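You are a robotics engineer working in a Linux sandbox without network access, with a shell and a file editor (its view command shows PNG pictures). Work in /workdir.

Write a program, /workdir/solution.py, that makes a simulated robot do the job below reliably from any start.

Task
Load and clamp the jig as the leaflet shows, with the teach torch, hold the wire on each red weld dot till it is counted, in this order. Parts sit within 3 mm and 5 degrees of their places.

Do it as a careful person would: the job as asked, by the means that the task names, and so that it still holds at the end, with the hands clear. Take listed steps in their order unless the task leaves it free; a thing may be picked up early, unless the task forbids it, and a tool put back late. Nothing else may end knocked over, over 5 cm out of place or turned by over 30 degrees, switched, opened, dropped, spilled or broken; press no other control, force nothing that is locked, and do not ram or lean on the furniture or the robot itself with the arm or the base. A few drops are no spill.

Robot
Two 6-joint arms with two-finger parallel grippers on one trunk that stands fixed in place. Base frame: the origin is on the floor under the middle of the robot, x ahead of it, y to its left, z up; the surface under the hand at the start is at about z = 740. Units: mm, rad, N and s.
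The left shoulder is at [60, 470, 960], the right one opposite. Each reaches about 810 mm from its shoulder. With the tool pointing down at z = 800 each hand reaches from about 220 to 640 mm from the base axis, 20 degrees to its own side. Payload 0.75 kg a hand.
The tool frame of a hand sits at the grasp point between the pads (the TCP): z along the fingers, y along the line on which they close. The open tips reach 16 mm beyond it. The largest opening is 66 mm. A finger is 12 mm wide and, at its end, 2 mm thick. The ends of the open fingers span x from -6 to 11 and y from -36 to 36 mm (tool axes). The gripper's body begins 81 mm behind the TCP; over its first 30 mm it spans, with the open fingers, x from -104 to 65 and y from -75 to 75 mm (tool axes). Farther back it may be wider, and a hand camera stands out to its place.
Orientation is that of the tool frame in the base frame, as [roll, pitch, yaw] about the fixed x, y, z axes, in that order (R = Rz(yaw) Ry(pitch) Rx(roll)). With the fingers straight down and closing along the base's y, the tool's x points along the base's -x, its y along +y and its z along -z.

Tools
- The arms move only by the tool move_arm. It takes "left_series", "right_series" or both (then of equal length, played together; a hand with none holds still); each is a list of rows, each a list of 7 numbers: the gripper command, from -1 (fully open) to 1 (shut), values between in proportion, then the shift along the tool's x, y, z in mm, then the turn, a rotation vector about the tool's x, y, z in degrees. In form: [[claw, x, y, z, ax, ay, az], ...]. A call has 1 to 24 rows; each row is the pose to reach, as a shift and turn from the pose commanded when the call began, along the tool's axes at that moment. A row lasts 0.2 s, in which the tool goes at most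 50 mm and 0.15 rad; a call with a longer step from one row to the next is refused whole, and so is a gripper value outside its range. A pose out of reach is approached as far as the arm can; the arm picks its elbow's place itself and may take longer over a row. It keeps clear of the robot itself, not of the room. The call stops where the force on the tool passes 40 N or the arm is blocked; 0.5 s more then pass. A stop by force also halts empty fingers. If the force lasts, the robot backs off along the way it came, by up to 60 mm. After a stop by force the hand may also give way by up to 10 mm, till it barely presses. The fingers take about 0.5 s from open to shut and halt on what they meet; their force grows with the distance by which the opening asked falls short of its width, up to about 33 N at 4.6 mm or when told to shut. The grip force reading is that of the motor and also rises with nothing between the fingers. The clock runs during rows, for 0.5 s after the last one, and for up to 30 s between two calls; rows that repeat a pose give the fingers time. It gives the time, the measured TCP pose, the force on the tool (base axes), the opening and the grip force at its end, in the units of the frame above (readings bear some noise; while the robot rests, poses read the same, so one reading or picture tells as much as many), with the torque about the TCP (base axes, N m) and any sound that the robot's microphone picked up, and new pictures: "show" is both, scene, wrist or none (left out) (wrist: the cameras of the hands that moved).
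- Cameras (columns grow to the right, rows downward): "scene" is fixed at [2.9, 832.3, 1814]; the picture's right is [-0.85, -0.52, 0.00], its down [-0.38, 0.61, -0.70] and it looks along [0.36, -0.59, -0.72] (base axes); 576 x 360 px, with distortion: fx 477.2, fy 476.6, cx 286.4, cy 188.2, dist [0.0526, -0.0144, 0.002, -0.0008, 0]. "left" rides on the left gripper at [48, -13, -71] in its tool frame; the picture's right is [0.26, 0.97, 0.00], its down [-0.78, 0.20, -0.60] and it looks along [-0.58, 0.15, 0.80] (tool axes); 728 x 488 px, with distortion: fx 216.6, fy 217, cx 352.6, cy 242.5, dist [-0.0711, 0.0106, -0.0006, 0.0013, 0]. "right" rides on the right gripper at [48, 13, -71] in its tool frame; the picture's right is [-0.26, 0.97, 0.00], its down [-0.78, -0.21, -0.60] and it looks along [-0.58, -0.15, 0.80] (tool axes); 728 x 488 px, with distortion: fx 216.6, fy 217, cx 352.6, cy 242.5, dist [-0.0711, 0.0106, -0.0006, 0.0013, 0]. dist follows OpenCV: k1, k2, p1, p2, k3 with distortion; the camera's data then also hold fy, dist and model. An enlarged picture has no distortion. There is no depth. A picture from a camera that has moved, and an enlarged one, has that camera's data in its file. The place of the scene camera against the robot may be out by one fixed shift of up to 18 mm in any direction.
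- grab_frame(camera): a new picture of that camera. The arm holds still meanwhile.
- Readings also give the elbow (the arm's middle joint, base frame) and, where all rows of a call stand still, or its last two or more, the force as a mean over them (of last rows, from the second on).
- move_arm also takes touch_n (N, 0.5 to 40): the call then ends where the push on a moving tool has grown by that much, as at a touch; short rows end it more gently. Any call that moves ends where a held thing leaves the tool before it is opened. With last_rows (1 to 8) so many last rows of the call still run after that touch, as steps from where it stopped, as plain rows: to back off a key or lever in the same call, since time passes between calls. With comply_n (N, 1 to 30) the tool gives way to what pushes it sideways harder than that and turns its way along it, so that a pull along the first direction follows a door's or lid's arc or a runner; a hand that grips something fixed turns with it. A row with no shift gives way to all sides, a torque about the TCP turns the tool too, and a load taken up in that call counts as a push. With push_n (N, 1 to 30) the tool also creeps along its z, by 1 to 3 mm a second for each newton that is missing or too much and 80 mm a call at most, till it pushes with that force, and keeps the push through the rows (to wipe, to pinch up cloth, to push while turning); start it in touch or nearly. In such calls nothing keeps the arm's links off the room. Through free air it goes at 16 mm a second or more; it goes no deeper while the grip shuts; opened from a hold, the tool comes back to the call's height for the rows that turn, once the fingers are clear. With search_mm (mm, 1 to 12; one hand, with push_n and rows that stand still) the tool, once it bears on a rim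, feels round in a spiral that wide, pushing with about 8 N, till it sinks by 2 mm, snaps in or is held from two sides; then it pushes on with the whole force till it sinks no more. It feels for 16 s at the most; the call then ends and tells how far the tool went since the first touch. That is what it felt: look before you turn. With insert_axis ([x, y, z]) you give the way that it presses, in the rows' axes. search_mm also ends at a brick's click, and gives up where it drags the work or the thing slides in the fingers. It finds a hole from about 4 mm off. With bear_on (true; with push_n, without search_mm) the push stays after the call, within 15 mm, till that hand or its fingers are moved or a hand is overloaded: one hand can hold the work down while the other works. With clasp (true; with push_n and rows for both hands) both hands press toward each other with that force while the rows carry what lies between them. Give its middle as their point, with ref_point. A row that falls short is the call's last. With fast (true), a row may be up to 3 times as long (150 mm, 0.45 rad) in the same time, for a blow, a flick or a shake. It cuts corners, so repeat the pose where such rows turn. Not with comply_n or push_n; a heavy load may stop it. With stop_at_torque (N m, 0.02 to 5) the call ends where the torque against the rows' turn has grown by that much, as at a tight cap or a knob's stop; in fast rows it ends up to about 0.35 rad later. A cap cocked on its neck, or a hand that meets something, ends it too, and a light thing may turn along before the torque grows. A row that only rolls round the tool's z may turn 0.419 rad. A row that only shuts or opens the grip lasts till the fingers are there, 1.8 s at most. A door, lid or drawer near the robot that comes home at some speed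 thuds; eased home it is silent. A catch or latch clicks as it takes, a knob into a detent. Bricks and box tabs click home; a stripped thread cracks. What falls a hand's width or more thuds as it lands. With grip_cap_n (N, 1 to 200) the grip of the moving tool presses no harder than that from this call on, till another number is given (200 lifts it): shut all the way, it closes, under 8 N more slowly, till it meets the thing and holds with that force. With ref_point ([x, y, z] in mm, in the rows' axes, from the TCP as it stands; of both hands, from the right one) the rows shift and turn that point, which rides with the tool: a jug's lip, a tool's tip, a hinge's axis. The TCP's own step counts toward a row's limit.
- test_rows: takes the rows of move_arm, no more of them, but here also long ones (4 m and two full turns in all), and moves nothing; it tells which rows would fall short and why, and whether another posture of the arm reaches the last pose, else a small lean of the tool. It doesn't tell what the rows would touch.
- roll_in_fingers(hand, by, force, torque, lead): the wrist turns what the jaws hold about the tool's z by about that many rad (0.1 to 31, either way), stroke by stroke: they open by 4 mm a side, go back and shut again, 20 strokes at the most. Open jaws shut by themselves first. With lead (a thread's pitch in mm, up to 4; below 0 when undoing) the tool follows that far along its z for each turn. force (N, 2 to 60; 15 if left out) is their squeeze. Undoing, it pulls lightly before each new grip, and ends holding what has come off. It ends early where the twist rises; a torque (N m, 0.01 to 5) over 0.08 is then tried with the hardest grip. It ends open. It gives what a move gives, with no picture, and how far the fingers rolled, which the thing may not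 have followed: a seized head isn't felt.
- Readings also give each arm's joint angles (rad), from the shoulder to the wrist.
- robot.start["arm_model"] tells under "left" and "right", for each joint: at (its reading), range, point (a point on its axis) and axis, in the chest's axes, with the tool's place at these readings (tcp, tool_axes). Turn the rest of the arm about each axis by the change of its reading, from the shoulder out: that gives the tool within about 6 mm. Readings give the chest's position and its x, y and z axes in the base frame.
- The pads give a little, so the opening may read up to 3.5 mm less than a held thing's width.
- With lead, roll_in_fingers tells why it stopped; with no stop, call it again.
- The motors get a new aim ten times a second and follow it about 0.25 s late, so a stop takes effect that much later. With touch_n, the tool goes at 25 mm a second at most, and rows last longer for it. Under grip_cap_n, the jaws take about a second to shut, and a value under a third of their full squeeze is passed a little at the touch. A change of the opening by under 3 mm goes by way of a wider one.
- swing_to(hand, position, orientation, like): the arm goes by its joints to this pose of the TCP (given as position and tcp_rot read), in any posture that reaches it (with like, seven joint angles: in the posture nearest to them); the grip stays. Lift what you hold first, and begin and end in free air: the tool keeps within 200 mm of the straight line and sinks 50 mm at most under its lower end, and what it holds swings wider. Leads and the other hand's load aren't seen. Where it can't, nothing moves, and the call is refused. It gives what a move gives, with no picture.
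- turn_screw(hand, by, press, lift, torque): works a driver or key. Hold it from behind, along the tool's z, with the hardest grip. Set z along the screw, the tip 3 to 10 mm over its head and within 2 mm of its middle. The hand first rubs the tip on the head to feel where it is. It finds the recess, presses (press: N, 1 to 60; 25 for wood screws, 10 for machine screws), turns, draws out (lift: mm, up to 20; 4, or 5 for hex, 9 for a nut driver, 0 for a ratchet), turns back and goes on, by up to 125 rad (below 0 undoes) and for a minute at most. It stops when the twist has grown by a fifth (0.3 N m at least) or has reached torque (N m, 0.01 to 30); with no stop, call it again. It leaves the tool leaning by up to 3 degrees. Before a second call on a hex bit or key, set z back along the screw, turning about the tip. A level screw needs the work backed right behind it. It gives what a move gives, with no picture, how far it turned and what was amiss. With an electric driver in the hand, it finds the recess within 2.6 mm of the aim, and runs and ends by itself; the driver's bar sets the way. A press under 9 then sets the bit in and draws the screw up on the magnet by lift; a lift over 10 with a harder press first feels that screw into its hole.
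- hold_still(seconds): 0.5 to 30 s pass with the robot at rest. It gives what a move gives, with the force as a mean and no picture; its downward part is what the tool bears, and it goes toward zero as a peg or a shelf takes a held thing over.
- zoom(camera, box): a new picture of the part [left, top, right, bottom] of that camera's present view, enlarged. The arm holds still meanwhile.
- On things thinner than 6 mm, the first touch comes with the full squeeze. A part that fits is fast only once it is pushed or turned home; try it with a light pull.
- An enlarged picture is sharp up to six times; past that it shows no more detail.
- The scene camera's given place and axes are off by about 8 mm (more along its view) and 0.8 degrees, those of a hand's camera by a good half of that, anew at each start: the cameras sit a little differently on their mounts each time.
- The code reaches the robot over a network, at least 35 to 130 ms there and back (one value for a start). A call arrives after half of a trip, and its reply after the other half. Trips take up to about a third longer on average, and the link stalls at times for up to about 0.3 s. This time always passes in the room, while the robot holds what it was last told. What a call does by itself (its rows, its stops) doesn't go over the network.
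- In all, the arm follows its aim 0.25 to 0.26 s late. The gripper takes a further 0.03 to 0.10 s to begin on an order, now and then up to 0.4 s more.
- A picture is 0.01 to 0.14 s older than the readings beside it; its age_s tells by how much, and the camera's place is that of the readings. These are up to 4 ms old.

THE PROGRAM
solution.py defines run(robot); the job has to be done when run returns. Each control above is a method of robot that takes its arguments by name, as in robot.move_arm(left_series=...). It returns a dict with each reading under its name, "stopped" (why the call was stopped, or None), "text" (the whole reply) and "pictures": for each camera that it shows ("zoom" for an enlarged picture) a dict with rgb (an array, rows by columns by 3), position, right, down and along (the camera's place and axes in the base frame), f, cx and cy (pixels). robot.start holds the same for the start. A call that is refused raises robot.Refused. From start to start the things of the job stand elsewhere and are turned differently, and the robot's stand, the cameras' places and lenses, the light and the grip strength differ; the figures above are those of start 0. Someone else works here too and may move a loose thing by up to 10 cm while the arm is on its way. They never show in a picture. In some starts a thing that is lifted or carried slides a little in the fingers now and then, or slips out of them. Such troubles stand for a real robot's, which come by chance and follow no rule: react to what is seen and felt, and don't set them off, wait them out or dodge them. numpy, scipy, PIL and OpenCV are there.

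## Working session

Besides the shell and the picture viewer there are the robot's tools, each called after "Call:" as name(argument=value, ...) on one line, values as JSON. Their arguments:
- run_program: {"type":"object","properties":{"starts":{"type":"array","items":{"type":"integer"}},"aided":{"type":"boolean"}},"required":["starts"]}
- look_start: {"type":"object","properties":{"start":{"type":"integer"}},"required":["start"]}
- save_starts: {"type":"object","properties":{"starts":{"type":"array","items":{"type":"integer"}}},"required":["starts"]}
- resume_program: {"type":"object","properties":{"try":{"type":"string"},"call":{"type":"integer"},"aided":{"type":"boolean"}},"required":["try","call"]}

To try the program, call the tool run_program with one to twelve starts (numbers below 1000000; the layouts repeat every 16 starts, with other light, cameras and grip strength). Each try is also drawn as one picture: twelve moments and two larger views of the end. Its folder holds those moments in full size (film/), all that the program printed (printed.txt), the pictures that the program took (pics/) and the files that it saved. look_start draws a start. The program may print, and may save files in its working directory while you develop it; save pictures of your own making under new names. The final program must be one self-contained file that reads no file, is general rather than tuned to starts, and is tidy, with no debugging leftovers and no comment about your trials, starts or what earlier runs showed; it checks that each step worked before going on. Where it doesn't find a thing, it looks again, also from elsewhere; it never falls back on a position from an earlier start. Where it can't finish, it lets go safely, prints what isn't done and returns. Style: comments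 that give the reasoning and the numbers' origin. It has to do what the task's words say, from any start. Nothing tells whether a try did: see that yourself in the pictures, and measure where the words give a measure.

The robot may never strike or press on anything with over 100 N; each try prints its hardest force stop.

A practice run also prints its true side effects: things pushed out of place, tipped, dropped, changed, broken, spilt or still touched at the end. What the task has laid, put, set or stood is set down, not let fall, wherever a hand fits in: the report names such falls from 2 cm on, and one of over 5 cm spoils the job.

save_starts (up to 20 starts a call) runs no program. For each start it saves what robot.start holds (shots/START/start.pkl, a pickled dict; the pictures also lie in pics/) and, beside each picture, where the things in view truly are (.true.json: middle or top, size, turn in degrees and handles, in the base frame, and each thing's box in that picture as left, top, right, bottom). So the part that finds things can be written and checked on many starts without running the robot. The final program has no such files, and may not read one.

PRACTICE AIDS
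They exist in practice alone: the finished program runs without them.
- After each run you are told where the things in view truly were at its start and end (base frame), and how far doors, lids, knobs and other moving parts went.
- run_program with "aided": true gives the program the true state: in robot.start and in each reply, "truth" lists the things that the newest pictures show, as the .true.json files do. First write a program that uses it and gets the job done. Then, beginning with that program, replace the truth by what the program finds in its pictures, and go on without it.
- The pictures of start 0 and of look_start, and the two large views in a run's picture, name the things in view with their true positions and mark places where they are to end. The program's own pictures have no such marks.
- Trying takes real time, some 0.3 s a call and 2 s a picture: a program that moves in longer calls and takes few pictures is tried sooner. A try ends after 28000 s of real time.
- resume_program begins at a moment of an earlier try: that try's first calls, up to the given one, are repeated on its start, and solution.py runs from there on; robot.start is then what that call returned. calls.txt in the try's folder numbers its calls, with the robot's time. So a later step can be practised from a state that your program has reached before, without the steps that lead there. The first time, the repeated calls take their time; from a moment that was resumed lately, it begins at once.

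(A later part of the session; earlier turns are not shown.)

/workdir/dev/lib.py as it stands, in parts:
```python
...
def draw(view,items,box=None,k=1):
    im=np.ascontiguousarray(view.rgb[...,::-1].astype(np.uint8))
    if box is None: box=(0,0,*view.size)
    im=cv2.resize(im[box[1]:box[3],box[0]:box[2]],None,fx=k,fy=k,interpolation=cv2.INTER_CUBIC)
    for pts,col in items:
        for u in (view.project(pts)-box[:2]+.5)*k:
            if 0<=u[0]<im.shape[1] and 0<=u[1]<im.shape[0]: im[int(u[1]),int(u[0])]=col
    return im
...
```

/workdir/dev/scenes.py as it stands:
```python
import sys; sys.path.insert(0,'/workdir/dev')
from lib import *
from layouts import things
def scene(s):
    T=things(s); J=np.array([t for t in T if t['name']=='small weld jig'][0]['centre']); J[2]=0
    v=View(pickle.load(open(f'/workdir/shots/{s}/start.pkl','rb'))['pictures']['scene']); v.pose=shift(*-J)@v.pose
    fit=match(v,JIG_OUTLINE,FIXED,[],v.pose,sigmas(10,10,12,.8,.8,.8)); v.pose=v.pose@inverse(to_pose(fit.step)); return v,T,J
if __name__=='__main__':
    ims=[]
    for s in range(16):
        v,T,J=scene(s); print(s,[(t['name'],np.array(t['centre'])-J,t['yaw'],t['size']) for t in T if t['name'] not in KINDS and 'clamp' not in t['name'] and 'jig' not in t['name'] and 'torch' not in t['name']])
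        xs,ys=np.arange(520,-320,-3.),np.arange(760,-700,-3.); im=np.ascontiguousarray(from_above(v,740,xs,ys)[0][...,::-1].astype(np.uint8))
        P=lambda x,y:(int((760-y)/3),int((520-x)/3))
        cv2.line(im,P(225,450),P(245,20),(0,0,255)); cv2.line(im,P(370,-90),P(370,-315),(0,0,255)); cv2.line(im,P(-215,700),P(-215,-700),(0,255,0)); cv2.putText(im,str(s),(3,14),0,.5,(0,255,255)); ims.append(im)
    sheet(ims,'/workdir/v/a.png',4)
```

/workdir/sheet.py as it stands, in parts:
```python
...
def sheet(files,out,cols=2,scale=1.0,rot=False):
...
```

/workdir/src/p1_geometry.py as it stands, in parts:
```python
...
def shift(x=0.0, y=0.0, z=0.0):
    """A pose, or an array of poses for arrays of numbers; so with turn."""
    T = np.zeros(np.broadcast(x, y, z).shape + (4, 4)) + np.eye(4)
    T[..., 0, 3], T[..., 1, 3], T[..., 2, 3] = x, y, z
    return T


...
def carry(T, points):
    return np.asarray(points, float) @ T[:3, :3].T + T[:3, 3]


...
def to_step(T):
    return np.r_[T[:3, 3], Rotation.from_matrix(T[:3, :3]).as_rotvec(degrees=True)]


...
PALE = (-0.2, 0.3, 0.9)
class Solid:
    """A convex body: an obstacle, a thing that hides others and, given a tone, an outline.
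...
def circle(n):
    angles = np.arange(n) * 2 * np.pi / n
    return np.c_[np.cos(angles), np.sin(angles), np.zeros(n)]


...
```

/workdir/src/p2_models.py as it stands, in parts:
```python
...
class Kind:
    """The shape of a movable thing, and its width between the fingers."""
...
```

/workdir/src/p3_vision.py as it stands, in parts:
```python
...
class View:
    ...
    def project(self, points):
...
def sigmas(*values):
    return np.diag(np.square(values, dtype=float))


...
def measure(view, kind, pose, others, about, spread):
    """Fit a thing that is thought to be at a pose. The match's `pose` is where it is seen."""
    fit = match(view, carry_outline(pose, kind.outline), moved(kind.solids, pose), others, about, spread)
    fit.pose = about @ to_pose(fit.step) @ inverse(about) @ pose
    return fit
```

View /workdir/v/a.png

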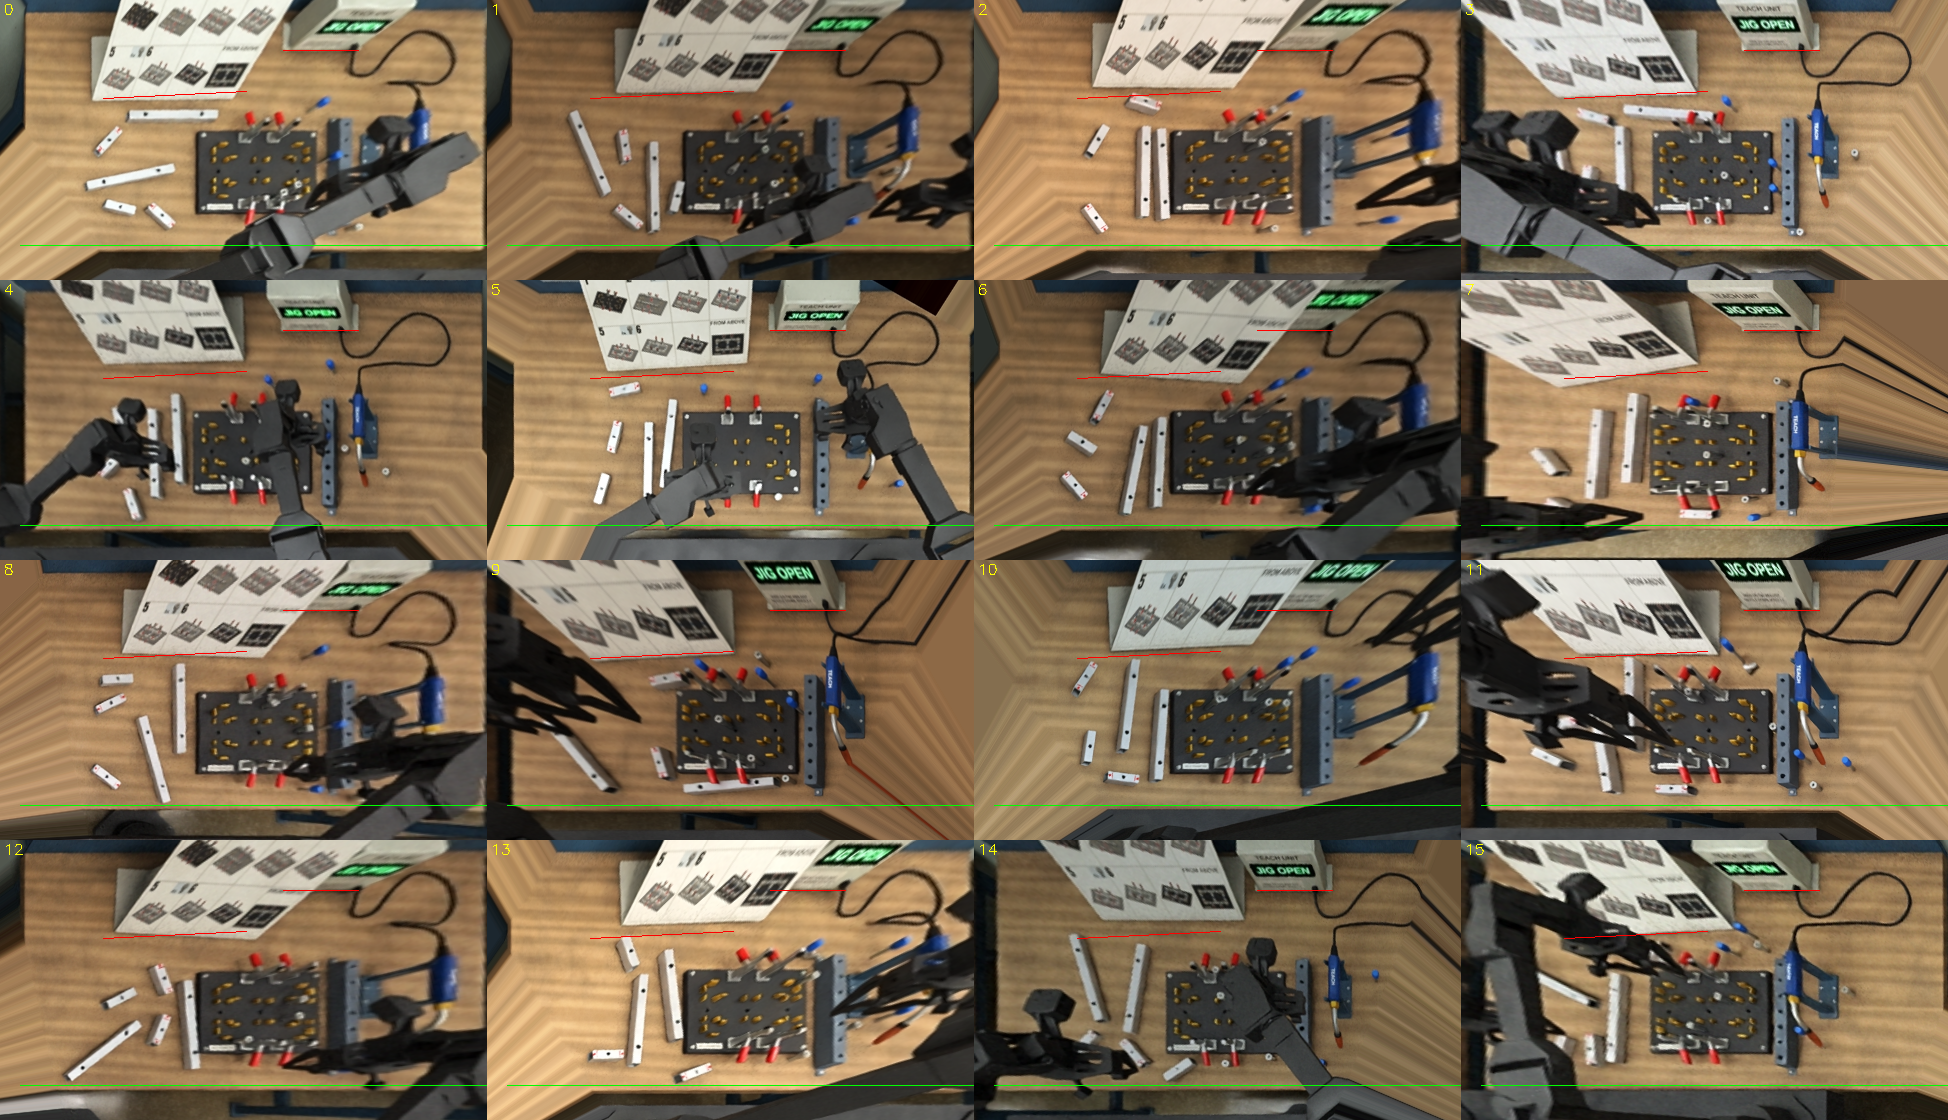

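```bash
cd /workdir
dev/lg 008_start7 | grep -E "MOVE|hover err| pre | at |settled|entered|down|shut|lifted \[|RESULT" | sed -e 's/seen-truth.*hover err/hover/' | cut -c1-110 | head -64
```

```text
13 MOVE bush l-20 [-9 -35 778] -> [-160 115 762]
16 hover [-1.5 -.8 -0.9 .1 .6 0]
17 pre [3.6 2 2.2 0 -.1 .1]
21 at [-.1 -0.9 .7 -.2 .1 .2]
22 settled [-.1 -.5 -.7 -.1 -.1 .1] q [-45.3 49.4 65.2 -8.2 46.9 23.9]
24 shut 18.6 [-1.1 .2 -1.3 .2 .1 0]
25 lifted [-3.1 2.4 -15.5 1.4 1.2 .1]
32 settled True 1 [-.1 -.4 -.6 -.1 0 0] q [-58.6 24.5 116.8 32.2 37.2 -98.3]
33 down [.6 -.9 -2.2 -.2 -.1 -.3] [0.8, -3.7, 8.8]
37 RESULT bush False [-2 -2 0 0 0 0]
37 MOVE bush l-35 [77 -37 778] -> [165 115 762]
39 hover [-1.9 -.7 -3.3 .3 .5 -.3]
40 pre [-.2 -.3 -2.6 .4 0 -.5]
41 at [-1.5 -.2 -.8 .1 .4 0]
42 settled [.6 -.3 .1 0 .1 0] q [-47 56.8 55.3 26.4 39.5 -44.3]
44 shut 18.6 [1.6 -.7 .5 -.2 0 0]
45 lifted [-.4 1.2 -8.8 .5 .6 .2]
60 settled True 9 [-.1 -.1 0 -.1 .1 0] q [-19.9 57.2 56.7 -31.9 43.5 60]
61 down [-.8 -.5 -1.9 -.1 .3 0] [-23.2, 8.6, 7.0]
65 RESULT bush False [-2 3 0 0 0 0]
65 MOVE rail l+42@45 [42 221 752.5] -> [57.5 0 768.5]
68 hover [-.9 -.7 1.1 -.5 0 -.2]
69 pre [-.3 -1.9 .9 -.4 .1 -.3]
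80 at [-.2 -1 .6 .1 -.2 -.3]
85 settled [.3 .5 -.5 0 .1 0] q [-31.9 31.4 126.1 132.5 23.4 24.8]
87 shut 24.4 [1 .8 -.6 -.1 .1 .5]
88 lifted [.8 -1.3 5.9 -.5 -.3 -.2]
102 settled True 6 [.1 .4 -1.3 .1 -.2 -.1] q [-25.1 51.5 70.9 -49.3 50.1 -83.9]
103 entered [1 -.9 .4 .1 0 .1] [-15.0, 6.9, 5.2]
104 down [1.2 -1.2 2 -.2 -.3 .1] [-4.2, 2.7, 9.8]
108 RESULT rail True [.5 0 0 0 0 0]
108 MOVE rail l-0 [-4 326 752.5] -> [-57.5 0 768.5]
111 hover [-.1 -.5 -.3 -.3 -.2 0]
112 pre [.7 -1.5 .8 -.2 -.1 0]
114 at [0 -1.2 .9 -.1 0 -.6]
116 settled [.2 0 -.1 -.1 -.1 -.2] q [-11.5 33.5 101.6 .3 44.8 -5.1]
118 shut 24.4 [0 .2 -.3 -.1 -.1 -.1]
119 lifted [-.1 1 1.1 -.1 -.4 .2]
125 settled True 1 [0 .4 -.8 .1 .1 .1] q [-48.7 50.5 60.7 .8 69.2 41.8]
126 entered [-1.3 .1 .2 -.1 0 -.1] [0.0, 0.3, 5.7]
127 down [.4 -2 0 -.2 -.1 -.1] [-18.1, 17.9, 5.9]
131 RESULT rail True [.5 0 0 0 0 0]
131 MOVE marked tube l-10@-10 [-179 27 752.5] -> [0 117.5 768.5]
134 hover [1.8 1.9 1.2 .2 -.7 .6]
135 pre [1.3 .5 .5 0 -.1 .3]
136 at [1 .1 .4 -.1 0 .2]
138 settled [.5 -.6 .2 .2 0 -.1] q [-60.8 43.2 83 6.8 63 -150.7]
140 shut 24.1 [.4 -1.1 .2 .1 0 -.1]
141 lifted [0 .1 .8 -.1 -.1 -.1]
156 settled False 10 [-1.1 .8 -1.1 .2 .2 .2] q [-38.2 36.2 86.8 9.3 50.2 -42.6]
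157 entered [.5 -.3 4.3 -.1 -.3 -.1] [-0.4, 0.5, 8.6]
161 down [1 .3 -1.3 .2 -.3 0] [-11.0, 10.0, 2.0]
165 RESULT marked tube True [-1 .5 0 0 0 0]
165 MOVE plain tube l+10 [-28 468 752.5] -> [0 0 768.5]
167 hover [-.3 -4.2 .8 -1.1 -.7 -.1]
168 pre [1.4 -1.7 1.6 -.7 0 -.4]
171 at [1.8 -1.2 .6 -.3 0 .3]
172 settled [-.1 -.4 -.4 0 -.1 -.2] q [10.9 34.3 100.8 -5.4 53.6 -25.1]
174 shut 24.1 [-.3 -.6 -.2 -.1 -.2 -.1]
175 lifted [-.4 -.5 -.6 0 -.4 .2]
183 settled True 1 [.1 -.1 .4 .1 -.1 .1] q [-47.3 52.2 55.7 8.8 65.6 130.2]
184 entered [-1.1 .6 -2.3 0 0 -.4] [2.1, -1.6, 5.0]
185 down [1 -.6 -.1 -.2 -.5 0] [-14.0, 12.0, 7.6]
189 RESULT plain tube True [1 0 0 0 0 0]
```

```bash
cd /workdir && grep -n "left the tool" -B6 -A3 runs/008_start13/log.txt | cut -c1-260 | head -30; tail -3 runs/008_start13/calls.txt; ls runs/008_start13
```

```text
236-[137 390]    shut 23.8 [-0.11  0.68 -1.64 -0.05  0.07 -0.16]
237-[138 392]   !! move_arm None left joints allow a turn about the tool's z of: [0.349, -5.585]
238-[138 392]    lifted [-4.04 -1.41 -6.84 -0.6   0.88  0.38]
239-[139 397]   !! move_arm None left joints allow a turn about the tool's z of: [0.349, -5.585]
240-[139 397] look lifted left None corr [-0.  -0.1  0.3] [ 0. -0.  0.] gap 23.8 F [15.8, -1.4, -7.8] 30.7
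241-[139 397]    inhand belief-truth [-0.25 -0.64 -0.38 -0.56  0.86 -0.66] seen-truth [-0.38 -0.27 -0.43 -0.44  0.78 -0.68] 0.59 94
242:[140 399]   !! move_arm stopped in row 8 (left hand): the held thing left the tool; the commanded pose is now the measured one left joints allow a turn about the tool's z of: [0.349, -5.585] | stopped in row 8 (left hand): the held thing left the tool; the
243-[141 403]   !! move_arm None left joints allow a turn about the tool's z of: [0.698, -5.236]
244-[142 404]   !! move_arm None left joints allow a turn about the tool's z of: [0.698, -5.236]
245-[143 405]   !! move_arm None left joints allow a turn about the tool's z of: [0.698, -5.236]
387 645.7 s move_arm
388 646.5 s move_arm
389 651.2 s move_arm
calls.txt
dump.pkl
film
film.png
log.txt
pics
printed.txt
solution.py
```

```bash
cd /workdir && cat > /tmp/a.py <<'E'
import sys; sys.path.insert(0,'/workdir/dev')
from scenes import *
ims=[]
def mk(w,dx,h): return Kind('leaflet',0,[Solid([(x+t,y,z) for x,z in((0,0),(dx,h)) for t in(0,2) for y in(-w,w)],PALE,12)])
V=[scene(s)[0] for s in range(16)]
for par in ((210,140,265),(210,125,265),(210,150,265),(210,140,258),(215,140,265),(210,132,262)):
    K=mk(*par); F=[measure(v,K,shift(245,240,740),[],shift(245,240,740),sigmas(20,25,2,.3,.5,4)) for v in V]
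    print(par,np.array([f.share for f in F]),np.mean([f.share for f in F]))
K=mk(210,140,265)
for v in V:
    f=measure(v,K,shift(245,240,740),[],shift(245,240,740),sigmas(20,25,2,.3,.5,4)); print(to_step(f.pose).round(0),end=' ')
    im=draw(v,[]); 
    for u in v.project(carry(f.pose,K.points)): cv2.circle(im,tuple(u.round().astype(int).tolist()),1,(0,0,255),-1)
    ims.append(im)
sheet(ims,'/workdir/v/a.png',4,.62)
E
python3 /tmp/a.py
```

```text
(210, 140, 265) [1.   0.99 0.99 0.99 1.   1.   1.   1.   1.   0.95 1.   0.96 0.98 1.   0.63 0.86] 0.9597415288682118
(210, 125, 265) [0.76 0.61 0.57 0.47 0.76 0.76 0.6  0.57 0.65 0.46 0.47 0.46 0.54 0.65 0.36 0.51] 0.5750935421051758
(210, 150, 265) [0.98 0.99 1.   0.99 0.98 0.99 1.   1.   0.99 0.96 1.   0.96 0.98 1.   0.81 0.85] 0.9683524167503303
(210, 140, 258) [0.93 0.69 0.87 0.7  0.83 1.   0.97 1.   0.99 0.64 0.86 0.76 0.92 0.68 0.47 0.71] 0.814000907838146
(215, 140, 265) [0.98 0.99 0.98 0.99 0.94 0.78 0.97 0.99 0.98 0.94 0.74 0.96 0.98 0.98 0.59 0.88] 0.9179956646373709
(210, 132, 262) [0.83 0.82 0.68 0.67 0.78 0.83 0.69 0.76 0.87 0.78 0.75 0.7  0.62 0.63 0.45 0.7 ] 0.7224939857492607
[222. 275. 740.  -0.   1.   1.] [243. 168. 743.  -0.   1.   0.] [257. 198. 743.  -0.   1.  -0.] [232. 260. 744.   0.   1.   1.] [275. 238. 741.   0.   1.   1.] [261. 191. 739.  -0.   2.   3.] [226. 172. 741.  -0.   1.  -4.] [234. 256. 742.   0.   2.  10.] [235. 187. 741.  -0.   1.  -2.] [227. 225. 744.   0.   1.   3.] [255. 143. 744.  -0.   1.   3.] [236. 196. 743.   0.   1.  -0.] [234. 208. 741.  -0.   2.  -3.] [269. 150. 744.  -0.   1.   2.] [280. 184. 744.  -0.   1.  -0.] [245. 153. 740.   0.   1.   3.] 
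```

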